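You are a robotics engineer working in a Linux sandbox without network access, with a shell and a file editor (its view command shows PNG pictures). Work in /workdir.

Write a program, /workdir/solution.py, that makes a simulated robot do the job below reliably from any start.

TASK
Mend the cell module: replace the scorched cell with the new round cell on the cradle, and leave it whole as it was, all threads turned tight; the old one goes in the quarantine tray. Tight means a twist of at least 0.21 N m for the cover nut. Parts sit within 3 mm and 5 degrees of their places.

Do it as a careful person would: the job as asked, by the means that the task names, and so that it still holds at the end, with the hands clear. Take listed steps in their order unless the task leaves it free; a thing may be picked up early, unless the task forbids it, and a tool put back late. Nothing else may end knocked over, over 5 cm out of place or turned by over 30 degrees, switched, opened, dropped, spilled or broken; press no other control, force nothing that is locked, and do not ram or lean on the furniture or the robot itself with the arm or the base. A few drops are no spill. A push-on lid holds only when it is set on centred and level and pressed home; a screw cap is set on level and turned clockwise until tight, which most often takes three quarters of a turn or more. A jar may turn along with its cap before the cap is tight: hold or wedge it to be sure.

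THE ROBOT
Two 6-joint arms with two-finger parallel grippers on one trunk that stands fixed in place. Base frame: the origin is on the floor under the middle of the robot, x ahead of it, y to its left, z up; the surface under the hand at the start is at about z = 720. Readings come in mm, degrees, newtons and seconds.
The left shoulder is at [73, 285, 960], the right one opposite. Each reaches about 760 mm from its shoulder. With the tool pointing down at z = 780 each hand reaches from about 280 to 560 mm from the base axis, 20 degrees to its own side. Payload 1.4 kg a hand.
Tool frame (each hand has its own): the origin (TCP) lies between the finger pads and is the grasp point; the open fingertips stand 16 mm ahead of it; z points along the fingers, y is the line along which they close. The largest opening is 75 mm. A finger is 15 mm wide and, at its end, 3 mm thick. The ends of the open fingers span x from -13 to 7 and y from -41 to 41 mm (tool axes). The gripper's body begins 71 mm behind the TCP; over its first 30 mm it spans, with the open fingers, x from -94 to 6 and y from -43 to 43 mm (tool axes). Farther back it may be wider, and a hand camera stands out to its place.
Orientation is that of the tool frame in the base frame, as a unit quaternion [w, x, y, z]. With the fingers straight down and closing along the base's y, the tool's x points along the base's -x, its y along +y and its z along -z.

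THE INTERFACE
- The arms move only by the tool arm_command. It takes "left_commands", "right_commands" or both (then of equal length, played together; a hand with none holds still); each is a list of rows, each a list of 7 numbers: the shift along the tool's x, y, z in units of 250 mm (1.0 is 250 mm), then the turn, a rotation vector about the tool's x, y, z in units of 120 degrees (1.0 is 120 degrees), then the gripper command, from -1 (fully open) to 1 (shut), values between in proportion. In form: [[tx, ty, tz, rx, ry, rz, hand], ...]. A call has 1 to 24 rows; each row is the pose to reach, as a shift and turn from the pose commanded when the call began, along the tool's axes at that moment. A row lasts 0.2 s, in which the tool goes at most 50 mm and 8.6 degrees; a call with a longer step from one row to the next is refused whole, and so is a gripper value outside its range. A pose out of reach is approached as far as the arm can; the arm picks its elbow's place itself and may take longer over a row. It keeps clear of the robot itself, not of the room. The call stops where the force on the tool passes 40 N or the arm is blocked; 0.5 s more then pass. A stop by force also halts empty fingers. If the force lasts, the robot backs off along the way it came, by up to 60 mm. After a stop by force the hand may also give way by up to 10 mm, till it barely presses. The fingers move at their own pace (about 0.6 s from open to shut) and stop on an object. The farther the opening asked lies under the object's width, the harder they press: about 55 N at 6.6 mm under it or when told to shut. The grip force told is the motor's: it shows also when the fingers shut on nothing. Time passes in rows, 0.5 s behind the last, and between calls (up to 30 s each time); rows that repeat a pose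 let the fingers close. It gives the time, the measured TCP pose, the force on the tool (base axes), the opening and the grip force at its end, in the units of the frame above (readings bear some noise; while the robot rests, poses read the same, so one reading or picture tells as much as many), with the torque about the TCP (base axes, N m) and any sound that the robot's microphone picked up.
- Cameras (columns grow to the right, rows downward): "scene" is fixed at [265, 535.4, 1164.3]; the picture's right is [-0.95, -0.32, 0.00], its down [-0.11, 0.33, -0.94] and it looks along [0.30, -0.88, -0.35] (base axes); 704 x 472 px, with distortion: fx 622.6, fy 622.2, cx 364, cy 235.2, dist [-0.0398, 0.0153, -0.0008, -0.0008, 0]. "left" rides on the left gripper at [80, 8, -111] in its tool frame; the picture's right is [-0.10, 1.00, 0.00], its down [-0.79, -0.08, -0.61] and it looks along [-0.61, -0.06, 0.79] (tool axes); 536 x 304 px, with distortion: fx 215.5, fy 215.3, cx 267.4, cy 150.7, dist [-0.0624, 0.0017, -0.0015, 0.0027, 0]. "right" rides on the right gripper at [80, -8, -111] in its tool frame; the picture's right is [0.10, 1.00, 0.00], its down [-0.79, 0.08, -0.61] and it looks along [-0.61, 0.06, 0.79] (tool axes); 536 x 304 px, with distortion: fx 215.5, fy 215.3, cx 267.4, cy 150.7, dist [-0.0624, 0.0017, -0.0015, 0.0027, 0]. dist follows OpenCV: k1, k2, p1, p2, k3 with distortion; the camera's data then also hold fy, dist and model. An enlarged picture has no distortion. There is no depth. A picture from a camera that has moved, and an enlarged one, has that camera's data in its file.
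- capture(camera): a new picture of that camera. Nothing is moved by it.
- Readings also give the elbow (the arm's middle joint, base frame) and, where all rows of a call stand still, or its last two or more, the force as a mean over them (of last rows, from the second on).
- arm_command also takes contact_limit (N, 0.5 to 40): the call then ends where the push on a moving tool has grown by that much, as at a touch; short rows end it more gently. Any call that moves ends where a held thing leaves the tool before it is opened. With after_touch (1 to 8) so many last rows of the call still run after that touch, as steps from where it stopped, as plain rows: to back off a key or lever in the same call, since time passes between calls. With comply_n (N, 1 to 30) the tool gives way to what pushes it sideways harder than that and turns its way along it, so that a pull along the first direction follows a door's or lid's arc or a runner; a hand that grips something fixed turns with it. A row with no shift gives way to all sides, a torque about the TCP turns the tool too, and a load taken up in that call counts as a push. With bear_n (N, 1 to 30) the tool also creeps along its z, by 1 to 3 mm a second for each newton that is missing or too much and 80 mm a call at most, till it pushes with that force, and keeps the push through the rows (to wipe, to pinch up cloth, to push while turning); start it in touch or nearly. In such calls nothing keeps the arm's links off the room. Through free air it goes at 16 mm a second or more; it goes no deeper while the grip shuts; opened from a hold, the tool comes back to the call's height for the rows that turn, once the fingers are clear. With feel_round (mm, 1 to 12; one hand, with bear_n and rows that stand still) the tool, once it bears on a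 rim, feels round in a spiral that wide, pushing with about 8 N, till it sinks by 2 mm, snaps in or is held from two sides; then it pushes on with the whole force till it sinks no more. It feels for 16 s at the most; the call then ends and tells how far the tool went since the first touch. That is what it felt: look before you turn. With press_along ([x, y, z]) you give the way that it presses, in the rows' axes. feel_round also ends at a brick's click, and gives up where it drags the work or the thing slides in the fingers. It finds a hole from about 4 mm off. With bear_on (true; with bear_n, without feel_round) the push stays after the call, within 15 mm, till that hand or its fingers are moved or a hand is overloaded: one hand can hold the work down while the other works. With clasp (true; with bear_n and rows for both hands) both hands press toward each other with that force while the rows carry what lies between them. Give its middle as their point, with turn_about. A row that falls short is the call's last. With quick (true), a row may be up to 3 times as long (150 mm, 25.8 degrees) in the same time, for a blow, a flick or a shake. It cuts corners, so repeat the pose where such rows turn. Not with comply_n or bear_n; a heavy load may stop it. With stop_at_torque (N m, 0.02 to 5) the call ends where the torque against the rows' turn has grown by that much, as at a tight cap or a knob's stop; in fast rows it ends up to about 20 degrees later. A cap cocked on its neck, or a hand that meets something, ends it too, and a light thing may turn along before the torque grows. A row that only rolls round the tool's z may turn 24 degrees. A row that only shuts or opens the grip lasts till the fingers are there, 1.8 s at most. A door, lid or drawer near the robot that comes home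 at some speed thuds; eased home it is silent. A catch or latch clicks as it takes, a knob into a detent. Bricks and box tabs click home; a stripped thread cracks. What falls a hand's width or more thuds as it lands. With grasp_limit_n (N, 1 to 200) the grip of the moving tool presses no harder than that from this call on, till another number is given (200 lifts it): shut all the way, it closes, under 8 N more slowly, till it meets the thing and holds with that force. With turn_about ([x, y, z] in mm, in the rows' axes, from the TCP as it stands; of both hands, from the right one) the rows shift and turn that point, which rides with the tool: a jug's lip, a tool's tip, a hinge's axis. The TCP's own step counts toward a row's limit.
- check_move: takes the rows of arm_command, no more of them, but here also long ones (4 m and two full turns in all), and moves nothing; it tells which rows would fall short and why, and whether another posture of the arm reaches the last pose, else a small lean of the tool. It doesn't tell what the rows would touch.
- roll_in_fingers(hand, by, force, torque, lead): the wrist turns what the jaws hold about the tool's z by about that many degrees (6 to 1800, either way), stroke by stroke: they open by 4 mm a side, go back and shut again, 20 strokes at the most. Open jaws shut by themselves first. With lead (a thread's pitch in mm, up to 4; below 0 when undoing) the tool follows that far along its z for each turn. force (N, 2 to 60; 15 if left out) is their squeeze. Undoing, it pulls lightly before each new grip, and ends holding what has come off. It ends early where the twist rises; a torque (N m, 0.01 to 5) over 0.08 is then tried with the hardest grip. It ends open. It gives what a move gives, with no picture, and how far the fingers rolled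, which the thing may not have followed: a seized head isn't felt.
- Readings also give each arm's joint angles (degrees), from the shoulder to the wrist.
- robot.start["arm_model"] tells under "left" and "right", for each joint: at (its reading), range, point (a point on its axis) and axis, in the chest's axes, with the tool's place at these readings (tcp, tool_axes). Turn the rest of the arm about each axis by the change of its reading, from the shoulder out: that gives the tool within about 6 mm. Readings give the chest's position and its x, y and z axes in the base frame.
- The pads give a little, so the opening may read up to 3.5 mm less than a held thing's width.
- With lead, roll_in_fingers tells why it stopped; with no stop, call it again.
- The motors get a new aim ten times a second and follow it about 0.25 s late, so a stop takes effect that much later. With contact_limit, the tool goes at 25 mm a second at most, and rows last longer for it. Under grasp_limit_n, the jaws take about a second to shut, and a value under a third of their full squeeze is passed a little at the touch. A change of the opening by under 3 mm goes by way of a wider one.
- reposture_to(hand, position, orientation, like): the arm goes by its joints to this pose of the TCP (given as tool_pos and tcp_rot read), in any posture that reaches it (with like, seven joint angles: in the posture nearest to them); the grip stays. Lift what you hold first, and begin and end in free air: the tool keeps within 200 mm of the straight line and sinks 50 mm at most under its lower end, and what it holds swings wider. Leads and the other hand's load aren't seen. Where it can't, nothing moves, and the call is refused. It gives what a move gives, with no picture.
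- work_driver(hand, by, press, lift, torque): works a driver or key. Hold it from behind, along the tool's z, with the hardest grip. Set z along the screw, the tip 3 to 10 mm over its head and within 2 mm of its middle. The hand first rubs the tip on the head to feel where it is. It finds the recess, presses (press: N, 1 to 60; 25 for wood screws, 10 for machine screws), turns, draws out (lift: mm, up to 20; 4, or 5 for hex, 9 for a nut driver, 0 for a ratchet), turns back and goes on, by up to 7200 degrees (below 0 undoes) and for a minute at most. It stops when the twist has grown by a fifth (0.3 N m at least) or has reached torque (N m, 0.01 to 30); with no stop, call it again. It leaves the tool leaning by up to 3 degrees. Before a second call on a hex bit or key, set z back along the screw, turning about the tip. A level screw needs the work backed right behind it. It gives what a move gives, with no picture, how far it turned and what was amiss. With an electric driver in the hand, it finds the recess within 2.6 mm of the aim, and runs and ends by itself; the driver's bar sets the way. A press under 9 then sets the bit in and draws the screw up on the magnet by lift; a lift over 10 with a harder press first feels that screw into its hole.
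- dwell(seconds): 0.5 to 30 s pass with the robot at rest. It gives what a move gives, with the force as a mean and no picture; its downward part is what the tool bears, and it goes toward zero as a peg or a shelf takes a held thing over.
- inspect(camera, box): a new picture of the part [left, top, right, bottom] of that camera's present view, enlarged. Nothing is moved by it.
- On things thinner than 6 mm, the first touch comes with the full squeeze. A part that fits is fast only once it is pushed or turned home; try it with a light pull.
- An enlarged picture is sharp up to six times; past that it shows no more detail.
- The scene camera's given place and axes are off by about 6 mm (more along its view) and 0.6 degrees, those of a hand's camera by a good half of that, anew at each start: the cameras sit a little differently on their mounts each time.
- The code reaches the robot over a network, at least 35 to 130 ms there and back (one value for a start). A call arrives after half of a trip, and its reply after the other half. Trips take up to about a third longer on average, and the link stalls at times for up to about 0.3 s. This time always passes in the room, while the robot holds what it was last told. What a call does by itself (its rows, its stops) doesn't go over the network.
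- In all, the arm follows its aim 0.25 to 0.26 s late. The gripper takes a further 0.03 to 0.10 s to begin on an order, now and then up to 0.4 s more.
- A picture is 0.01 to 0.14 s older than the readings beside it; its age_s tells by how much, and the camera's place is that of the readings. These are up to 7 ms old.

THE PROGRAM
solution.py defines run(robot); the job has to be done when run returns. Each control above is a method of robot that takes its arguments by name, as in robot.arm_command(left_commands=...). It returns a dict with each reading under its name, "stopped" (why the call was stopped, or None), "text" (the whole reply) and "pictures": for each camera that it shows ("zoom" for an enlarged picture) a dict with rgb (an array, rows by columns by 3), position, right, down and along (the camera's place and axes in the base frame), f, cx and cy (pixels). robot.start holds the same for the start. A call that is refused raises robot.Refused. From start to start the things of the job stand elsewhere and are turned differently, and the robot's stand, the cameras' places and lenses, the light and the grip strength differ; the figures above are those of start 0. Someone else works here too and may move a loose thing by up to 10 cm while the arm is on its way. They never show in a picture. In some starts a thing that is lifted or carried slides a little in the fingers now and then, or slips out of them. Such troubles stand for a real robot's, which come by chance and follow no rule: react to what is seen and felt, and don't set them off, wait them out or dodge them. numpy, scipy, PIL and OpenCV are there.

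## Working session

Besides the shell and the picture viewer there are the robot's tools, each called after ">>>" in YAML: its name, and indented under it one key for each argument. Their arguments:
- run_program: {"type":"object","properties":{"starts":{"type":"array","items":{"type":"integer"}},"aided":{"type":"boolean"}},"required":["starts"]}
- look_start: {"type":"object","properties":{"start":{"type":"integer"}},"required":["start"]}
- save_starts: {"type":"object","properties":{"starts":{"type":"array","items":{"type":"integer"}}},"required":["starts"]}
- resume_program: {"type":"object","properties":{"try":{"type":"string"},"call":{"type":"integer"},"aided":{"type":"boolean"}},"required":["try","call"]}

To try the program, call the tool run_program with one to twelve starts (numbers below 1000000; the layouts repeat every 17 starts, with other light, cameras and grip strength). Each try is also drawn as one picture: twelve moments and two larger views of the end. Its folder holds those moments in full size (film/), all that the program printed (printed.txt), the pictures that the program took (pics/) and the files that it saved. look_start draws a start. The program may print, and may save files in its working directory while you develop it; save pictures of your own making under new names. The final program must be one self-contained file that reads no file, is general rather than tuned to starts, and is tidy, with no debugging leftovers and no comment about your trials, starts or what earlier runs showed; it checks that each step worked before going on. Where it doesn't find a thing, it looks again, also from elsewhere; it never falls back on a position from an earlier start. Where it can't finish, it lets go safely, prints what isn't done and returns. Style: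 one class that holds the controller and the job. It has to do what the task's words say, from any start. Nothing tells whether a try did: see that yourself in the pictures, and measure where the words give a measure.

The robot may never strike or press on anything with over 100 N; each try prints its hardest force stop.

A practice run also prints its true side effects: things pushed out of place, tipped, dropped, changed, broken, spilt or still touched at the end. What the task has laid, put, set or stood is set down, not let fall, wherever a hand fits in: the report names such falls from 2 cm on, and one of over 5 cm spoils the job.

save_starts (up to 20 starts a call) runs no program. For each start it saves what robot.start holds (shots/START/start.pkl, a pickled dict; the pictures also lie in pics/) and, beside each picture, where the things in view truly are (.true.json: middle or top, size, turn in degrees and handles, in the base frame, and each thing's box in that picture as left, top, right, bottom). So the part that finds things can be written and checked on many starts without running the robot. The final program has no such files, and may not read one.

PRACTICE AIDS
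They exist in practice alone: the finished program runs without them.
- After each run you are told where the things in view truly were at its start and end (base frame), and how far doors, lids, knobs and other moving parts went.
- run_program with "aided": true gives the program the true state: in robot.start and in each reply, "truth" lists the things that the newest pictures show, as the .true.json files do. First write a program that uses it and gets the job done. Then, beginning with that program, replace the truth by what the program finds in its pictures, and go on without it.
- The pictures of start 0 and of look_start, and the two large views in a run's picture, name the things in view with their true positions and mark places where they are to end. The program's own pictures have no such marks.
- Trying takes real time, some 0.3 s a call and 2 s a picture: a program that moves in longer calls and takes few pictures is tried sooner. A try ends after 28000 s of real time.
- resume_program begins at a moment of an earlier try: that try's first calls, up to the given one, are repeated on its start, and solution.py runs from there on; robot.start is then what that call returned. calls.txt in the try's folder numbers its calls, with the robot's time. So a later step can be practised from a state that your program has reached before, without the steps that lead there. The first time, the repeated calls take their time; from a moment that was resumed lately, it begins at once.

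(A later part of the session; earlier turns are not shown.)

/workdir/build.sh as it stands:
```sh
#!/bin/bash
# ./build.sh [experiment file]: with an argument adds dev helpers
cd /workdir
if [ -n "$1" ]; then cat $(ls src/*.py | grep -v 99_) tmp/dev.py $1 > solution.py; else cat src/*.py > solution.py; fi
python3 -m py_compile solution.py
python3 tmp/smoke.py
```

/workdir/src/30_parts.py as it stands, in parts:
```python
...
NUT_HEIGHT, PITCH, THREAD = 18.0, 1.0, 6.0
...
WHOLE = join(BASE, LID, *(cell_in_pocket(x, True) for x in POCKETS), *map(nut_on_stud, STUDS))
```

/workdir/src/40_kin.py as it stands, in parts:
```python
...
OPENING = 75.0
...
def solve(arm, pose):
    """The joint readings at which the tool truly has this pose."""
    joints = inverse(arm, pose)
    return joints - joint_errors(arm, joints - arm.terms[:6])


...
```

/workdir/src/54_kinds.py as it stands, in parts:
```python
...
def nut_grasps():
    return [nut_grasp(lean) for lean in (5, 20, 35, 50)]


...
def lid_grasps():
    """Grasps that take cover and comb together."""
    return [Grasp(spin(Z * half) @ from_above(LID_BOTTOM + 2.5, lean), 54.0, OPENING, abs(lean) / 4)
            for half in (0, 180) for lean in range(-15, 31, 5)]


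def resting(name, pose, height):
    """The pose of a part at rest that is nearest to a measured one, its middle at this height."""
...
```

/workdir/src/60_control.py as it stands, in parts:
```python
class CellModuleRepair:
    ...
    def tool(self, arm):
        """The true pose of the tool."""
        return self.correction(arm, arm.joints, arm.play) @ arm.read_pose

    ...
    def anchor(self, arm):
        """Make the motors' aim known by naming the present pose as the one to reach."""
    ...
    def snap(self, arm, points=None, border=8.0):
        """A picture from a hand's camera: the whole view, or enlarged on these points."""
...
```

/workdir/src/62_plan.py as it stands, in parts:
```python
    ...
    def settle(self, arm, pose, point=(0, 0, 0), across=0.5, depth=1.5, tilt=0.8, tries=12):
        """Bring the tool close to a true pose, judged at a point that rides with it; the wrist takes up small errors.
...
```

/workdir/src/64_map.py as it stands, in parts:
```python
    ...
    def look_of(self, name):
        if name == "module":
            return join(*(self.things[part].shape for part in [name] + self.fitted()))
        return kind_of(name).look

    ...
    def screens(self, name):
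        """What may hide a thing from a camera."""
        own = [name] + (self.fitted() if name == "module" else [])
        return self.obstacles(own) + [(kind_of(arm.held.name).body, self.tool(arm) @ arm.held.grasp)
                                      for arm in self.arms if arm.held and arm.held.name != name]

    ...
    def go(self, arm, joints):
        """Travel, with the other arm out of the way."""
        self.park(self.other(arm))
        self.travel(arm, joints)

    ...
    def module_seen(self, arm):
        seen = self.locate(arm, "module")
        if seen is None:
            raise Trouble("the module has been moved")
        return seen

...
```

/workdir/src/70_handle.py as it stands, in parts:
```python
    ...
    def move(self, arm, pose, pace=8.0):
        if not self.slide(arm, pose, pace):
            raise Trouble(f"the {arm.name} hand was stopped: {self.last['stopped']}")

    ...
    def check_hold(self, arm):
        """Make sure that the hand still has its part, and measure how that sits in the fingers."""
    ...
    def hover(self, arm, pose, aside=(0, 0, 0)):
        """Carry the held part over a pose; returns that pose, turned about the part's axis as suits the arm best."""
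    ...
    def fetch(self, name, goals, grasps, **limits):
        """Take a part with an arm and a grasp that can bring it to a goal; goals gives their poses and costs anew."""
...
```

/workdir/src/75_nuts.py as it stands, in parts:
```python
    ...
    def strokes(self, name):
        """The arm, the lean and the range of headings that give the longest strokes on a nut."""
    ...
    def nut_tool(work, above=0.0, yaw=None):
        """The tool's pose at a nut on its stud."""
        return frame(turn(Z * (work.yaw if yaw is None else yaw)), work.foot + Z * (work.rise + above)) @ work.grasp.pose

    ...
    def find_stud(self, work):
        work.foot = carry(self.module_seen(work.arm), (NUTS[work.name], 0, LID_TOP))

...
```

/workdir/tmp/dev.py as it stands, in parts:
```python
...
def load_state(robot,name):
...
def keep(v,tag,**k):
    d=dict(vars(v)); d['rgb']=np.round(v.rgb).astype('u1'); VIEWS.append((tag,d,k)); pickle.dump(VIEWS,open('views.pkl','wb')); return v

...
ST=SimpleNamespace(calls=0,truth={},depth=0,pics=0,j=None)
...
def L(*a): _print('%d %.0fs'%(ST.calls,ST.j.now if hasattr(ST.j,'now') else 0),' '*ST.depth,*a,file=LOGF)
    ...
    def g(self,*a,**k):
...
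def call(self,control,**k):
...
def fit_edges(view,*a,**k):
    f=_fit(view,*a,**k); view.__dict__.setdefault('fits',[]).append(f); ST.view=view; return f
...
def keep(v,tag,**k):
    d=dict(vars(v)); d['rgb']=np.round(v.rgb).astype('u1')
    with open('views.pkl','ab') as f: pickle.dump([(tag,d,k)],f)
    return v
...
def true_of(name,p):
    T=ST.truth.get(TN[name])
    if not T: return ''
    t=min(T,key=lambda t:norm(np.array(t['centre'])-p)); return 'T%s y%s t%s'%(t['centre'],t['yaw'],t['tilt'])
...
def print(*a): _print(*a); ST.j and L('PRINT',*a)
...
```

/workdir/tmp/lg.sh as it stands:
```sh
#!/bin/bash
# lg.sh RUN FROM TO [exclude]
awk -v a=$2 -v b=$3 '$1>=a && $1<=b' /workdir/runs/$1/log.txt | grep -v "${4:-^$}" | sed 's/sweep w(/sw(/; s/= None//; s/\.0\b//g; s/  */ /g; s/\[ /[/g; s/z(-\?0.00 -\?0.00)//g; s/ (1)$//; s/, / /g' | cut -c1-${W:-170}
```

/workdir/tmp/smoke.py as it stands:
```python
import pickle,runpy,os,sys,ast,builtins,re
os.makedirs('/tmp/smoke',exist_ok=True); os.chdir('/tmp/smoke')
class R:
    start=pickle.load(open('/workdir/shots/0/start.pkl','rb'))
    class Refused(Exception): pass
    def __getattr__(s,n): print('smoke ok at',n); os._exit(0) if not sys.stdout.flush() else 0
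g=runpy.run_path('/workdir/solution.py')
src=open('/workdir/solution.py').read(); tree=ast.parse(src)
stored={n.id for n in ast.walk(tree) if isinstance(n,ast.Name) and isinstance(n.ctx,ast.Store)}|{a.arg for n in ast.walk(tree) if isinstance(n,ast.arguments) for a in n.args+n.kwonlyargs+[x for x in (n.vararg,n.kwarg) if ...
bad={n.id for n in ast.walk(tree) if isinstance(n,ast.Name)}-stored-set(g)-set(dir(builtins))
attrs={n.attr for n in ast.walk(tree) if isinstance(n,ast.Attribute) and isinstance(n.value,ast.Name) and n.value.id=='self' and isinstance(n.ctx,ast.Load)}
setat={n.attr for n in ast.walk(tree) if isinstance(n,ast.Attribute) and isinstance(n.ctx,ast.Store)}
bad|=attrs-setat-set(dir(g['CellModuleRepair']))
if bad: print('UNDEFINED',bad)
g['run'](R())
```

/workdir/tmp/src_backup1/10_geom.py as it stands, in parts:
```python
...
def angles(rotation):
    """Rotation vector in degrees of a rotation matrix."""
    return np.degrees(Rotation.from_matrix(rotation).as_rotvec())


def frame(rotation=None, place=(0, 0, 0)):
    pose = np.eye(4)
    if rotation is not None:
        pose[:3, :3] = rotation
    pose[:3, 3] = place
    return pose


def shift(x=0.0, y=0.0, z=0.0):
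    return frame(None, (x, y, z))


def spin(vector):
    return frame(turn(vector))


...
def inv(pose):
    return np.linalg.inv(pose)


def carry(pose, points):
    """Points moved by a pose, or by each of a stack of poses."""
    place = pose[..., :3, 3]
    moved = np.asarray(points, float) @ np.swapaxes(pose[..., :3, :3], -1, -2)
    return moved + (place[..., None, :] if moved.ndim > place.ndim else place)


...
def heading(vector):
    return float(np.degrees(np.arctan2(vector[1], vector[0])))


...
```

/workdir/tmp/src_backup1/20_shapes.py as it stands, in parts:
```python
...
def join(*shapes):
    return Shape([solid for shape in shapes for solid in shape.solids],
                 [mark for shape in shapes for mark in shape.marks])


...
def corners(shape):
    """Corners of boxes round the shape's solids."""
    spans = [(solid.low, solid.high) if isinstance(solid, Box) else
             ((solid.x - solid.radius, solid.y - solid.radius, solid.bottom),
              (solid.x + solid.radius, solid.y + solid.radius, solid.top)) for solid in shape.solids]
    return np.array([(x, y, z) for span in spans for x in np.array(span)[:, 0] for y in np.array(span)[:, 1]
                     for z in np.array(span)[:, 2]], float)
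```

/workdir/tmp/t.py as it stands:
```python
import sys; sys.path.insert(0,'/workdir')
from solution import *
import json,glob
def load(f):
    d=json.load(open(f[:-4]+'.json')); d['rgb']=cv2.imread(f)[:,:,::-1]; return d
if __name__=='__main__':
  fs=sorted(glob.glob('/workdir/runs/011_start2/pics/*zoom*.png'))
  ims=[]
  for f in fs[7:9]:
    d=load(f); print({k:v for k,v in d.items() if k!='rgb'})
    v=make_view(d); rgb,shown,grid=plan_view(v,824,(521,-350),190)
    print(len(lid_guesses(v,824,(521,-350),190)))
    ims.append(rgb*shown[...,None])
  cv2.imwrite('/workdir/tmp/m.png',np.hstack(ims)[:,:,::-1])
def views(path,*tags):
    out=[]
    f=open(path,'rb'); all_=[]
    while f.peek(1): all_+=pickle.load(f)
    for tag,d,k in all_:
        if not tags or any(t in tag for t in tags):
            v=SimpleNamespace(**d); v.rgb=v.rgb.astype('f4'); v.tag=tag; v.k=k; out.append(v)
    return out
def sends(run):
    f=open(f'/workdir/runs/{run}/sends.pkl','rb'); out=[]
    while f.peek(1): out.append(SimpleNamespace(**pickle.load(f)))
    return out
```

```bash
cd /workdir; cat > tmp/e.py <<'EOF'
def feel(j,arm,width,force):
    down=(j.tool(arm)[:3,:3].T@-Z).tolist()
    r=j.call('arm_command',**{arm.name+'_commands':[[0,0,0,0,0,0,1-2*arm.opening/OPENING]]*2},bear_n=force,feel_round=width,press_along=down)
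    L('TEXT',' | '.join(l for l in r['text'].split('\n') if not l.startswith(('left_','right_','chest','time_s','truth')))[:400])
    return r
def nut_exp(robot):
    j=load_state(robot,'/workdir/runs/036_start8/s9.pkl'); ST.calls=j.calls; ST.j=j
    work=j.strokes('right nut'); arm,grasp=work.arm,work.grasp
    j.fetch(work.name, lambda: [(frame(None, work.foot + Z * THREAD), 0.0)], [grasp] + nut_grasps(), last=(arm, grasp))
    work.yaw=work.high; j.go(arm,solve(arm,j.nut_tool(work,25)))
    for off in [(0,0),(2.5,0),(0,2.5),(-2.5,0),(0,-2.5),(0,0)]:
        j.check_hold(arm); tool=inv(arm.held.grasp); work.grasp=grasp._replace(pose=spin(-Z*heading(-tool[:3,0]))@tool)
        for above in (10,5):
            j.find_stud(work); L('foot',work.foot)
            keep(j.snap(arm,np.array([work.foot+Z*10]),35),'%d stud'%ST.calls,foot=work.foot,nut=j.tool(arm)@arm.held.grasp,module=j.things['module'].pose)
            j.move(arm,shift(*off)@j.nut_tool(work,above),4)
        j.settle(arm,shift(*off)@j.nut_tool(work,5),arm.held.grasp[:3,3],across=0.5,depth=2,tilt=0.8)
        def rep(t):
            keep(j.snap(arm,np.array([work.foot+Z*10]),35),'%d %s'%(ST.calls,t),foot=work.foot,nut=j.tool(arm)@arm.held.grasp,module=j.things['module'].pose)
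            P=j.tool(arm)@arm.held.grasp; L(t,off,'rel',(P[:3,3]-work.foot).round(1),'tilt',P[:2,2].round(3),'F',arm.force,true_of('right nut',work.foot),true_of('module',work.foot))
        rep('before'); feel(j,arm,5,6); rep('felt'); j.anchor(arm); rep('anchored')
        j.move(arm,shift(z=12)@j.tool(arm)); j.move(arm,j.nut_tool(work,22))
def lid_exp(robot):
    j=load_state(robot,'/workdir/runs/036_start14/s7.pkl'); ST.calls=j.calls; ST.j=j
    arm,pose=j.fetch("lid", lambda: [(j.things["module"].pose, 0.0)], lid_grasps())
    j.hover(arm, pose, 110 * pose[:3, 1] * np.sign(pose[:3, 1] @ (arm.root - pose[:3, 3])))
    seen,module=j.module_seen(arm),j.things['module']
    pose=fit_edges(module.view,j.look_of("module"),resting("module",seen,carry(seen,80*Z)[2]),(5,5,6,0.01,0.01,3),3,j.screens("module"),80*Z).pose
    for off in [(0,0,0),(2.5,0,0),(0,2.5,0),(-2.5,0,0),(0,-2.5,0),(0,0,1),(0,0,-1)]:
        tgt=pose@shift(*off[:2])@spin(Z*off[2])
        j.move(arm,shift(z=56)@tgt@inv(arm.held.grasp)); j.check_hold(arm); g=arm.held.grasp
        def rep(t):
            keep(j.snap(arm,carry(pose,corners(WHOLE)),5),'%d %s'%(ST.calls,t),lid=j.tool(arm)@g,module=pose)
            P=inv(pose)@j.tool(arm)@g@shift(z=72); L(t,off,'rel',(P[:3,3]-72*Z).round(1),'rot',angles(P[:3,:3]).round(1),'F',arm.force,true_of('lid',pose[:3,3]),true_of('module',pose[:3,3]))
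        rep('high')
        j.move(arm,shift(z=43)@tgt@inv(g),5); j.settle(arm,shift(z=43)@tgt@inv(g),carry(g,72*Z),across=.6,depth=1.5,tilt=.5)
        rep('before'); feel(j,arm,5,8); rep('felt'); j.anchor(arm); rep('anchored')
        j.move(arm,shift(z=50-(j.tool(arm)@g)[2,3]+pose[2,3])@j.tool(arm),5)
def run(robot):
    (nut_exp if robot.start['time_s']>800 else lid_exp)(robot)
EOF
./build.sh tmp/e.py 2>&1 | tail -1
```

```text
smoke ok at arm_command
```

>>> resume_program:
  try: "036_start14"
  call: 293
  aided: true

```text
start 14: the program ran to its end; ended at 838 s after 137 calls; force stops 0; side effects: rw comb is still touched; rw cover is still touched; picture: runs/037_start14/film.png
truly, at the start (base frame, mm): module base middle [462.0, -28.0, 776.0], turned -94.0 degrees; round cell middle [466.0, 28.0, 765.0], turned -94.0 degrees; round cell middle [460.0, -46.0, 765.0], turned -94.0 degrees; round cell middle [457.0, -84.0, 765.0], turned -94.0 degrees; round cell middle [672.0, 64.0, 741.0], turned 48.0 degrees; cell comb middle [462.0, -28.0, 798.0], turned -94.0 degrees; module cover middle [462.0, -28.0, 814.0], turned -94.0 degrees; cover nut middle [469.0, 66.0, 833.0], turned -94.0 degrees; cover nut middle [455.0, -121.0, 833.0], turned -94.0 degrees; scorched cell middle [463.0, -9.0, 765.0], turned -94.0 degrees; bin top [356.0, 238.0, 724.0], turned -60.0 degrees; quarantine tray middle [356.0, 238.0, 737.0], turned -60.0 degrees; leaflet middle [564.0, 331.0, 853.0], turned -45.0 degrees
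truly, at the end (base frame, mm): module base middle [457.0, -28.0, 776.0], turned -93.0 degrees; round cell middle [461.0, 28.0, 765.0], turned -94.0 degrees; round cell middle [456.0, -47.0, 765.0], turned -94.0 degrees; round cell middle [454.0, -84.0, 765.0], turned -93.0 degrees; round cell middle [459.0, -10.0, 765.0], turned -35.0 degrees; cell comb middle [455.0, -27.0, 849.0], turned -95.0 degrees; module cover middle [455.0, -27.0, 866.0], turned -95.0 degrees; cover nut middle [331.0, 57.0, 729.0], turned -6.0 degrees; cover nut middle [506.0, -220.0, 729.0], turned -12.0 degrees; scorched cell middle [356.0, 240.0, 759.0], turned -160.0 degrees; bin top [356.0, 238.0, 724.0], turned -60.0 degrees; cradle middle [672.0, 64.0, 726.0], turned -42.0 degrees; quarantine tray middle [356.0, 238.0, 737.0], turned -60.0 degrees; leaflet middle [564.0, 331.0, 853.0], turned -45.0 degrees
```

>>> resume_program:
  try: "036_start8"
  call: 454
  aided: true

```text
start 8: the program crashed; ended at 964 s after 17 calls; force stops 0; side effects: rw nut1 is still touched; picture: runs/038_start8/film.png
truly, at the start (base frame, mm): module base middle [517.0, 73.0, 776.0], turned -67.0 degrees; round cell middle [495.0, 124.0, 765.0], turned -67.0 degrees; round cell middle [525.0, 55.0, 765.0], turned -67.0 degrees; round cell middle [539.0, 21.0, 765.0], turned -67.0 degrees; round cell middle [670.0, -166.0, 741.0], turned 3.0 degrees; cell comb middle [517.0, 73.0, 798.0], turned -67.0 degrees; module cover middle [517.0, 73.0, 814.0], turned -67.0 degrees; cover nut middle [481.0, 159.0, 833.0], turned -67.0 degrees; cover nut middle [554.0, -14.0, 833.0], turned -67.0 degrees; scorched cell middle [510.0, 90.0, 765.0], turned -67.0 degrees; bin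 top [671.0, 211.0, 724.0], turned 101.0 degrees; cradle middle [670.0, -166.0, 726.0], turned -87.0 degrees
truly, at the end (base frame, mm): module base middle [517.0, 72.0, 776.0], turned -68.0 degrees; round cell middle [497.0, 125.0, 765.0], turned -68.0 degrees; round cell middle [525.0, 55.0, 765.0], turned -68.0 degrees; round cell middle [538.0, 20.0, 765.0], turned -69.0 degrees; round cell middle [511.0, 90.0, 765.0], turned 28.0 degrees; cell comb middle [518.0, 72.0, 798.0], turned -68.0 degrees; module cover middle [518.0, 72.0, 814.0], turned -68.0 degrees; cover nut middle [482.0, 159.0, 834.0], turned -166.0 degrees; cover nut middle [552.0, -13.0, 841.0], turned -90.0 degrees; scorched cell middle [683.0, 208.0, 759.0], turned -9.0 degrees; bin top [671.0, 211.0, 724.0], turned 101.0 degrees; cradle middle [670.0, -167.0, 726.0], turned -87.0 degrees; quarantine tray middle [671.0, 211.0, 737.0], turned 101.0 degrees; leaflet middle [862.0, 91.0, 853.0], turned -85.0 degrees
Traceback (most recent call last):
  File "solution.py", line 2117, in run
    (nut_exp if robot.start['time_s']>800 else lid_exp)(robot)
    ~~~~~~~~~~~~~~~~~~~~~~~~~~~~~~~~~~~~~~~~~~~~~~~~~~~^^^^^^^
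  File "solution.py", line 2093, in nut_exp
    j.move(arm,shift(*off)@j.nut_tool(work,above),4)
    ~~~~~~^^^^^^^^^^^^^^^^^^^^^^^^^^^^^^^^^^^^^^^^^^
  File "solution.py", line 1444, in move
    if not self.slide(arm, pose, pace):
           ~~~~~~~~~~^^^^^^^^^^^^^^^^^
  File "solution.py", line 2000, in g
    try: r=f(self,*a,**k)
           ~^^^^^^^^^^^^^
  File "solution.py", line 1072, in slide
    raise Trouble(f"the {arm.name} arm cannot reach there")
RuntimeError: the right arm cannot reach there
```

```bash
cd /workdir; W=330 tmp/lg.sh 037_start14 310 999 'settle\|check_hold\|anchored' | sed 's/T\[.*T\[/T[/'; tmp/lg.sh 038_start8 467 999; cd tmp;  cat > t9.py <<'EOF'
from t import *
for s in sends('036_start8'):
    if 467<=s.call<=487: print(s.call,s.by[-2:],s.after.round(1),(s.aims[-1]-s.after).round(1),len(s.aims))
EOF
python3 t9.py
```

```text
312 661s high (0 0 0) rel [-0.8 -0.9 58.5] rot [-0. 0.2 0.1] F [-12. -6. -5.] T[459 -28 776] y-94 t0
318 668s before (0 0 0) rel [-0.9 1.5 45. ] rot [0.9 0. -0. ] F [-8.1 -4.8 -6.5] T[459 -28 776] y-94 t0
319 687s TEXT right joints allow a turn about the tool's z of: [180 -60] | the right tool went since the first touch: [-0.4 -4.4 -0.6]
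320 687s felt (0 0 0) rel [-5. 7.2 38.4] rot [6.5 7.4 0.8] F [-1.1 -3.2 5.7] T[459 -28 776] y-94 t0
326 691s high (2.5 0 0) rel [5.5 -0.6 57. ] rot [0.3 -7.2 0.1] F [-10.1 -6.7 -4.5] T[459 -28 776] y-94 t0
332 698s before (2.5 0 0) rel [3.2 -0.5 42.3] rot [-0.1 -0.1 -0.1] F [-4.6 -1.8 -4.3] T[459 -28 776] y-94 t0
333 717s TEXT right joints allow a turn about the tool's z of: [180 -60] | the right tool went since the first touch: [-2.3 -1.3 -1]
334 717s felt (2.5 0 0) rel [-1.9 0.3 36.2] rot [6.5 8.2 1.6] F [0.7 -0.6 6.4] T[459 -28 776] y-94 t0
340 721s high (0 2.5 0) rel [0.9 2. 58.1] rot [0.1 0.2 0. ] F [-9.9 -5.6 -4.5] T[459 -28 776] y-94 t0
354 736s before (0 2.5 0) rel [-5.2 3.9 46.2] rot [0.7 2.5 0.3] F [3.6 1.5 3.6] T[459 -28 776] y-94 t0
355 740s STOPPED stopped in row 2 (right hand): it sank and bears again or is held from two sides; the commanded pose is now the measured one
355 740s TEXT right joints allow a turn about the tool's z of: [180 -60] | the right tool went since the first touch: [-0.2 -1 -9] | stopped in row 2 (right hand): it sank and bears again or is held from two sides; the commanded pose is now the measured one
356 740s felt (0 2.5 0) rel [-5.8 3.1 37.5] rot [0.9 3.2 0.5] F [0.8 -1.1 1.8] T[459 -28 776] y-94 t0
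362 744s high (-2.5 0 0) rel [-0.5 1. 57.5] rot [0.2 -2.5 -0.2] F [-10.3 -6.8 -5.2] T[459 -28 776] y-94 t0
364 746s before (-2.5 0 0) rel [-2.3 -0.1 42.2] rot [0.2 -0.1 -0. ] F [7.8 4.9 -3.5] T[459 -28 776] y-94 t0
365 765s TEXT right joints allow a turn about the tool's z of: [180 -60] | the right tool went since the first touch: [-1.5 -3.5 -1.1]
366 765s felt (-2.5 0 0) rel [-4.6 -0.2 36. ] rot [8.4 9.9 2.1] F [5.2 0.3 8. ] T[459 -28 776] y-94 t0
372 770s high (0 -2.5 0) rel [0.9 -3.2 58. ] rot [0.3 0.1 -0.1] F [-9.5 -5.9 -4.2] T[459 -28 776] y-94 t0
381 779s before (0 -2.5 0) rel [0.7 -2.3 43.6] rot [0.1 0.1 -0.1] F [-1.2 -0.1 -3.5] T[459 -28 776] y-94 t0
382 786s STOPPED stopped in row 2 (right hand): it sank and bears again or is held from two sides; the commanded pose is now the measured one
382 786s TEXT right joints allow a turn about the tool's z of: [180 -60] | the right tool went since the first touch: [2.2 -1.1 -13.9] | stopped in row 2 (right hand): it sank and bears again or is held from two sides; the commanded pose is now the measured one
383 786s felt (0 -2.5 0) rel [-0.3 -2.2 28.2] rot [-2.7 2.8 -0.3] F [5.5 2. 2.5] T[459 -28 776] y-94 t0
386 788s MOVED module base [459. -28. 776. -94. 0.] -> [454. -28. 776. -91. 0.]
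389 790s high (0 0 1) rel [3. -7.2 38.4] rot [-1.6 -1.5 1.1] F [-0.2 0.8 -12.3] T[454 -28 776] y-91 t0
403 805s before (0 0 1) rel [1.9 -2.4 41.3] rot [-0.4 -1.5 1. ] F [8.4 5.2 -6.4] T[456 -28 776] y-92 t0
404 810s STOPPED stopped in row 2 (right hand): it sank and bears again or is held from two sides; the commanded pose is now the measured one
404 810s TEXT right joints allow a turn about the tool's z of: [180 -60] | the right tool went since the first touch: [1.6 -0.7 -7.9] | stopped in row 2 (right hand): it sank and bears again or is held from two sides; the commanded pose is now the measured one
405 810s felt (0 0 1) rel [-0.3 -3.6 28.3] rot [-1.7 2.4 2. ] F [0.3 -0.1 0.2] T[456 -28 776] y-93 t0
411 815s high (0 0 -1) rel [3.4 -10.3 40.3] rot [-1.9 -1.6 -0.4] F [1.4 1.4 -11.1] T[453 -27 776] y-91 t0
418 823s MOVED module base [454. -28. 776. -91. 0.] -> [457. -28. 776. -93. 0.]
425 829s before (0 0 -1) rel [1.9 -2.9 43.3] rot [-0.8 -0.9 -0.9] F [-0.6 -0.3 -2.2] T[457 -28 776] y-93 t0
426 835s STOPPED stopped in row 2 (right hand): it sank and bears again or is held from two sides; the commanded pose is now the measured one
426 835s TEXT right joints allow a turn about the tool's z of: [180 -60] | the right tool went since the first touch: [0.9 -0.8 -13.1] | stopped in row 2 (right hand): it sank and bears again or is held from two sides; the commanded pose is now the measured one
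427 835s felt (0 0 -1) rel [0.5 -4.9 27.6] rot [-3.5 1.8 -0.5] F [0. -0.9 1.4] T[457 -28 776] y-93 t0
467 959s check_hold R = True [0.98 50] mid[1. -0.2 15.9] ax[-0.58 0.01 -0.81] gap 25.5 model[455.9 -103.7 759.7] T[459 -93 757] y-99 t0
467 959s take = True (13)
469 963s check_hold R = True [0.96 49] mid[2.2 -0.2 16.8] ax[-0.58 0.01 -0.81] gap 25.5 model[553. -24.6 844.6] T[551 -13 842] y-90 t1
470 963s examine R module = <520 66.1 722.9 h-68.7 z(-0.00 -0.02)> [0.96 342] T[517 72 776] y-68 t0
470 963s foot [554.02 -23.6 825.1 ]
468 ['travel', 'follow'] [ 23.4  67.6  27.9  66.9  55.7 -59.5] [ 0.5 -0.3 -0.8  0.  -0.7 -0.4] 18
471 ['slide', 'follow'] [ 23.4  67.1  28.2  67.   56.3 -59.3] [ 0.5 -2.1  1.  -1.3  0.9  0.7] 2
473 ['slide', 'follow'] [ 23.5  66.6  29.1  65.7  56.6 -59.3] [ 0.5 -2.1  2.3 -1.7  0.6  0.3] 3
474 ['start_nut', 'settle'] [ 23.6  68.1  27.8  65.3  56.6 -59.2] [ 0.6  0.6  1.3 -0.4 -0.   0.7] 2
475 ['start_nut', 'settle'] [ 23.5  66.6  29.2  67.   56.6 -59.2] [ 0.1 -1.1  0.5 -0.6 -0.  -0. ] 2
476 ['start_nut', 'settle'] [ 23.4  66.8  28.7  65.8  56.6 -58.8] [ 0.1  2.  -1.7  0.2 -0.   0.6] 2
477 ['start_nut', 'settle'] [ 23.4  68.4  27.4  66.1  56.5 -58.8] [ 0.   0.2  1.3 -0.3  0.1 -0. ] 2
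478 ['start_nut', 'settle'] [ 23.4  67.5  25.2  68.   56.4 -58.7] [ 0.  -1.1  3.6 -1.7  0.1  0.8] 2
479 ['start_nut', 'settle'] [ 23.4  69.   25.9  68.4  56.4 -58.7] [ 0.   0.8  0.5 -0.4 -0.   0.8] 2
480 ['start_nut', 'settle'] [ 23.3  69.2  22.5  69.6  56.4 -58.7] [ 0.1 -0.2  1.8 -1.5 -0.   0.9] 2
481 ['start_nut', 'settle'] [ 23.3  71.1  21.5  70.2  56.4 -58.5] [ 0.   0.3  1.  -0.6 -0.   0.9] 2
482 ['start_nut', 'settle'] [ 23.7  70.6  20.8  70.9  56.3 -59.8] [ 0.6 -0.9  1.5 -0.7  0.1 -0.5] 2
483 ['start_nut', 'settle'] [ 23.5  71.4  19.8  71.6  56.3 -59.8] [ 0.2  0.5  1.  -0.9 -1.   1.2] 2
484 ['slide', 'follow'] [ 23.6  67.   30.1  64.7  56.5 -59.4] [ 0.2 -2.9  3.1 -2.2  0.7  0.8] 6
485 ['slide', 'follow'] [ 23.3  65.6  32.9  62.9  56.4 -59.5] [ 0.2 -1.8  2.6 -2.3  0.4  0.9] 6
486 ['sweep', 'follow'] [ 36.3  66.4  33.6  59.4 120.4  64.7] [ 0.5  1.9 -1.6  3.6  0.8  0.4] 21
487 ['slide', 'follow'] [ 35.9  67.2  28.3  63.6 120.4  64.8] [-0.2  1.5 -0.9  0.9 -0.6 -0.4] 4
```

```bash
cd /workdir; ls; wc -l src/*; cat build.sh; cat tmp/dev.py; cat tmp/lg.sh
```

```text
__pycache__
build.sh
m.png
old
pics
runs
shots
solution.py
src
start0
tmp
   11 src/00_head.py
   82 src/10_geom.py
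  135 src/20_shapes.py
   57 src/30_parts.py
  135 src/40_kin.py
  166 src/50_vision.py
  136 src/52_find.py
   84 src/54_kinds.py
  176 src/60_control.py
  141 src/62_plan.py
  247 src/64_map.py
   69 src/66_choose.py
  135 src/70_handle.py
  137 src/75_nuts.py
  195 src/80_job.py
    4 src/99_run.py
 1910 total
#!/bin/bash
# ./build.sh [experiment file]: with an argument adds dev helpers
cd /workdir
if [ -n "$1" ]; then cat $(ls src/*.py | grep -v 99_) tmp/dev.py $1 > solution.py; else cat src/*.py > solution.py; fi
python3 -m py_compile solution.py
python3 tmp/smoke.py


import pickle, time
np.set_printoptions(precision=2,suppress=True,linewidth=170)
def draw(view,fits,name=None,k=1):
    im=cv2.resize(np.clip(view.rgb*170/np.percentile(view.rgb,95),0,255).astype('u1')[:,:,::-1],None,fx=k,fy=k,interpolation=cv2.INTER_CUBIC)
    for fit in (fits if isinstance(fits,list) else [fits]):
      if fit is not None and fit.count:
        for u,h in zip(project(view,carry(inv(view.pose)@fit.pose,fit.points)),fit.hits):
            cv2.circle(im,tuple(int(round(a)) for a in (u+.5)*k-.5),1 if k>1 else 0,(0,255,0) if h else (0,0,255),-1)
    if name: cv2.imwrite(name,im)
    return im
def tr(T,*names):
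    for t in T or []:
        if any(n in t['name'] for n in names): print('   T',t['name'],t.get('centre'),t.get('yaw'),t.get('tilt'))
def truth_things(T):
    out={}
    for t in T or []:
        if 'centre' in t: out.setdefault(t['name'],[]).append(t)
    return out
def save_state(j,name='state.pkl'):
    d={k:v for k,v in vars(j).items() if k not in('robot','fit_result','last')}
    def cv(o):
        if isinstance(o,SimpleNamespace): return ('NS',{k:cv(v) for k,v in vars(o).items() if k not in('rgb','fits')})
        if isinstance(o,(Box,Drum,Shape)): return ('NT',type(o).__name__,[cv(v) for v in o])
        if isinstance(o,list): return ('L',[cv(v) for v in o])
        if isinstance(o,tuple): return ('T',[cv(v) for v in o])
        if isinstance(o,dict): return ('D',{k:cv(v) for k,v in o.items()})
        return ('V',o)
    pickle.dump(cv(d),open(name,'wb'))
def load_state(robot,name):
    def cv(o):
        t=o[0]
        if t=='NS': return SimpleNamespace(**{k:cv(v) for k,v in o[1].items()})
        if t=='NT': return globals()[o[1]](*[cv(v) for v in o[2]])
        if t=='L': return [cv(v) for v in o[1]]
        if t=='T': return tuple(cv(v) for v in o[1])
        if t=='D': return {k:cv(v) for k,v in o[1].items()}
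        return o[1]
    j=CellModuleRepair.__new__(CellModuleRepair); vars(j).update(cv(pickle.load(open(name,'rb')))); j.robot=robot
    return j
def say(j,arm,tag,M=None):
    T=j.tool(arm); P=T if M is None else inv(M)@T
    print(tag,'p',P[:3,3].round(1),'yaw %.1f'%heading(-P[:3,0]),'z',P[:2,2].round(3),'F',arm.force.round(1),'M',arm.moment,'gap',arm.gap,arm.squeeze)
def brief(r): print('   >',' | '.join(l for l in r['text'].split('\n') if not l.startswith(('left_','right_','chest','time_s','truth')))[:600])
def quick_cal(j,arm,M,n=7):
    j.find_mount(arm)
    pts=carry(M,[(x,y,z) for x in np.linspace(-110,110,9) for y in (-27,27) for z in (104,)])
    C=j.viewpoints(arm,pts,1500)
    w=np.array([3,1.5,1,1,1.5,.6]); ch=[C[0]]
    while len(ch)<n: ch.append(C[np.argmax(np.min([np.linalg.norm((C-c)*w,axis=1) for c in ch],0))])
    while ch:
        k=int(np.argmin([np.linalg.norm((c-arm.joints)*w) for c in ch])); q=ch.pop(k)
        j.travel(arm,q); v=j.snap(arm,carry(M,corners(WHOLE)),20 if len(arm.sightings)<3 else 6)
        G=[g if g[:3,0]@M[:3,0]>0 else g@spin(Z*180) for g in lid_guesses(v,824,M[:2,3],190)]
        fits=[fit_edges(v,WHOLE,g,(5,5,8,4,4,3),4,pivot=(0,0,104)) for g in G]
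        if not fits: print('none'); continue
        f=max(fits,key=lambda f:f.count)
        if f.support>.7:
            arm.sightings.append((v,inv(v.pose)@f.pose,np.array([.4,.4,.4,.12,.1,.1])))
            M=j.calibrate(M); j.things['module'].pose=M
    print('cal',arm.terms,j.fit_result.cost)
    return M
VIEWS=[]
def keep(v,tag,**k):
    d=dict(vars(v)); d['rgb']=np.round(v.rgb).astype('u1'); VIEWS.append((tag,d,k)); pickle.dump(VIEWS,open('views.pkl','wb')); return v

import traceback, functools, os
LOGF=open('log.txt','w',buffering=1)
ST=SimpleNamespace(calls=0,truth={},depth=0,pics=0,j=None)
_print=print
def L(*a): _print('%d %.0fs'%(ST.calls,ST.j.now if hasattr(ST.j,'now') else 0),' '*ST.depth,*a,file=LOGF)
def fmt(v):
    if isinstance(v,np.ndarray) and v.shape==(4,4): return '<%.1f %.1f %.1f h%.1f z(%.2f %.2f)>'%(*v[:3,3],heading(v[:3,0]),*v[:2,2])
    if isinstance(v,Grasp): return 'G(%.0f w%.0f)'%(np.degrees(np.arctan2(v.pose[0,2],v.pose[2,2])),v.width)
    if isinstance(v,SimpleNamespace):
        if hasattr(v,'side'): return v.name[0].upper()
        if hasattr(v,'legs'): return 'plan %s %s %s final %s legs %d'%(fmt(v.arm),fmt(v.grasp),fmt(v.end),v.final,len(v.legs))
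        if hasattr(v,'low'): return 'w(%s %.0f %.0f..%.0f r%.2f)'%(fmt(v.arm),between(v.grasp.pose[:3,2],-Z),v.low,v.high,v.rise)
        if hasattr(v,'support'): return 'fit(%.2f %d %s)'%(v.support,v.count,fmt(v.pose))
        return 'ns'
    if isinstance(v,(float,np.floating)): return '%.1f'%v
    if isinstance(v,tuple): return '('+' '.join(map(fmt,v))+')'
    if isinstance(v,list) : return '[%d]'%len(v)
    if callable(v): return ''
    return str(v)[:40]
def wrap_method(name,after=None,enter=False):
    f=getattr(CellModuleRepair,name)
    @functools.wraps(f)
    def g(self,*a,**k):
        ST.j=self
        if enter: L(name+'>',*map(fmt,a)); ST.depth+=1
        c=ST.calls
        try: r=f(self,*a,**k)
        finally: ST.depth-=enter
        x=after(self,r,*a,**k) if after else ''
        if x is not None and (not enter or r is not None or x): L(name,*([] if enter else [fmt(v) for v in a if not(isinstance(v,np.ndarray))]),'=',fmt(r),x,'(%d)'%(ST.calls-c))
        return r
    setattr(CellModuleRepair,name,g)
_call=CellModuleRepair.call
def call(self,control,**k):
    ST.calls+=1; ST.j=self
    try: r=_call(self,control,**k)
    except self.robot.Refused as e: ST.calls-=1; L('REFUSED',control,e); raise
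    self.now=r.get('time_s',getattr(self,'now',0))
    if r.get('truth'): ST.truth=truth_things(r['truth'])
    for n in ('module base','quarantine tray','cradle','leaflet'):
        for t in ST.truth.get(n,[]):
            v=np.r_[t['centre'],t['yaw'],t['tilt']]; old=ST.__dict__.setdefault('was',{}).setdefault(n,v)
            if np.abs(v-old).max()>2.5: L('MOVED',n,old,'->',v); ST.was[n]=v
    if r.get('stopped'): L('STOPPED',r['stopped'])
    extra=[l for l in r['text'].split('\n') if any(w in l for w in ('sound','heard','thud','click','crack'))]
    if extra: L('SOUND',extra)
    return r
CellModuleRepair.call=call
_fit=fit_edges
def fit_edges(view,*a,**k):
    f=_fit(view,*a,**k); view.__dict__.setdefault('fits',[]).append(f); ST.view=view; return f
def shot(j,tag):
    v=ST.view; f=max(v.fits,key=lambda f:f.count*f.support); v.fits=[]
    draw(v,f,'v%03d_%s.jpg'%(ST.calls,tag.replace(' ','_'))); del v.fits
    keep(v,'%d %s'%(ST.calls,tag),pose=f.pose); return '[%.2f %d]'%(f.support,f.count)
def keep(v,tag,**k):
    d=dict(vars(v)); d['rgb']=np.round(v.rgb).astype('u1')
    with open('views.pkl','ab') as f: pickle.dump([(tag,d,k)],f)
    return v
TN={'module':'module base','lid':'module cover','tray':'quarantine tray','new cell':'round cell','old cell':'scorched cell','left nut':'cover nut','right nut':'cover nut'}
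def true_of(name,p):
    T=ST.truth.get(TN[name])
    if not T: return ''
    t=min(T,key=lambda t:norm(np.array(t['centre'])-p)); return 'T%s y%s t%s'%(t['centre'],t['yaw'],t['tilt'])
wrap_method('examine',lambda j,r,arm,name,*a:shot(j,name)+' '+true_of(name,carry(j.things[name].pose,kind_of(name).middle)))
def _held(j,r,arm):
    G=arm.held.grasp; p=carry(j.tool(arm)@G,kind_of(arm.held.name).middle)
    return shot(j,'held')+' mid%s ax%s gap %.1f model%s %s'%(carry(G,kind_of(arm.held.name).middle).round(1),G[:3,2].round(2),arm.gap,p.round(1),true_of(arm.held.name,p))
wrap_method('check_hold',_held)
wrap_method('settle',lambda j,r,arm,pose,point=(0,0,0),**k:'err%s %s'%((carry(j.tool(arm),point)-carry(pose,point)).round(1),angles(j.tool(arm)[:3,:3]@pose[:3,:3].T).round(1)))
wrap_method('lower',lambda j,r,arm,pose,*a:'err%s F%s'%(((j.tool(arm)@arm.held.grasp)[:3,3]-pose[:3,3]).round(1),arm.force))
wrap_method('close',lambda j,r,arm,*a:'gap %.1f %.0f'%(arm.gap,arm.squeeze))
for n in ('plan','strokes','comes_off','find_mount'): wrap_method(n)
def _sw(j,r,work,*a,**k):
    P=j.tool(work.arm)@inv(work.grasp.pose); t=ST.truth.get('module base',[{}])[0]
    n=min(ST.truth.get('cover nut',[{'centre':[0,0,0],'yaw':0}]),key=lambda t:norm(np.array(t['centre'])-work.foot))
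    return 'err%s J3 %.0f F%s Mz %.2f M%s y%s N%s y%s'%((P[:3,3]-work.foot-Z*work.rise).round(1),work.arm.joints[2],work.arm.force.round(0),work.arm.moment[2],t.get('centre'),t.get('yaw'),n['centre'],n['yaw'])
wrap_method('sweep',_sw); wrap_method('measure',lambda j,r,v,name,*a:'' if traceback.extract_stack()[-3].name=='confirm' else None)
wrap_method('confirm',lambda j,r,arm,name,m:shot(j,'place')+' '+j.things[name].place+fmt(j.where(name)))
wrap_method('follow',lambda j,r,arm,*a,**k:'%s F%s'%(fmt(j.tool(arm)@arm.held.grasp),arm.force.round(0)) if traceback.extract_stack()[-3].name=='mate' else None)
wrap_method('slide',lambda j,r,arm,pose,*a,**k:'err%s F%s'%((j.tool(arm)[:3,3]-pose[:3,3]).round(1),arm.force.round(0)) if traceback.extract_stack()[-3].name=='comes_off' else None)
for n in ('take','hover','set_down','release','search','mate','put_aside','map_table','recover','start_nut','tighten','look_over_module'): wrap_method(n,enter=True)
TRIES=3
def print(*a): _print(*a); ST.j and L('PRINT',*a)
def stages(robot,state=None,last=99):
    if state:
        j=load_state(robot,state); ST.calls=j.calls; first=j.stage
    else: j=CellModuleRepair(robot); first=0
    ST.j=j
    for k,(what,step) in enumerate(j.steps()):
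        if first<=k<=last:
            j.stage=k; j.calls=ST.calls; save_state(j,'s%d.pkl'%k); L('=====',k,what)
            try: ok=j.persist(what,step,TRIES)
            except Exception as e: L(traceback.format_exc()); ok=False; print(repr(e))
            if not ok: print('FAILED stage',k,'from call',j.calls,'at',ST.calls); return None
    if k<=last: j.withdraw()
    j.stage=min(k,last)+1; j.calls=ST.calls; save_state(j,'s%d.pkl'%j.stage); print('done to',j.stage,'call',ST.calls,'t',j.now); return j
_send=CellModuleRepair.send
def send(self,arm,aims,opening=None,**k):
    d=dict(arm=arm.name,before=arm.joints.copy(),aim0=arm.aim.copy(),aims=np.array(aims),held=arm.held and arm.held.name,gap=arm.gap,k=k,by=[f.name for f in traceback.extract_stack()[-6:-1] if f.name!='g'],lag=arm.lag.copy())
    r=_send(self,arm,aims,opening,**k); d.update(after=arm.joints.copy(),call=ST.calls,F=arm.force,M=arm.moment,gap1=arm.gap,t=self.now)
    with open('sends.pkl','ab') as f: pickle.dump(d,f)
    return r
CellModuleRepair.send=send
#!/bin/bash
# lg.sh RUN FROM TO [exclude]
awk -v a=$2 -v b=$3 '$1>=a && $1<=b' /workdir/runs/$1/log.txt | grep -v "${4:-^$}" | sed 's/sweep w(/sw(/; s/= None//; s/\.0\b//g; s/  */ /g; s/\[ /[/g; s/z(-\?0.00 -\?0.00)//g; s/ (1)$//; s/, / /g' | cut -c1-${W:-170}
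```

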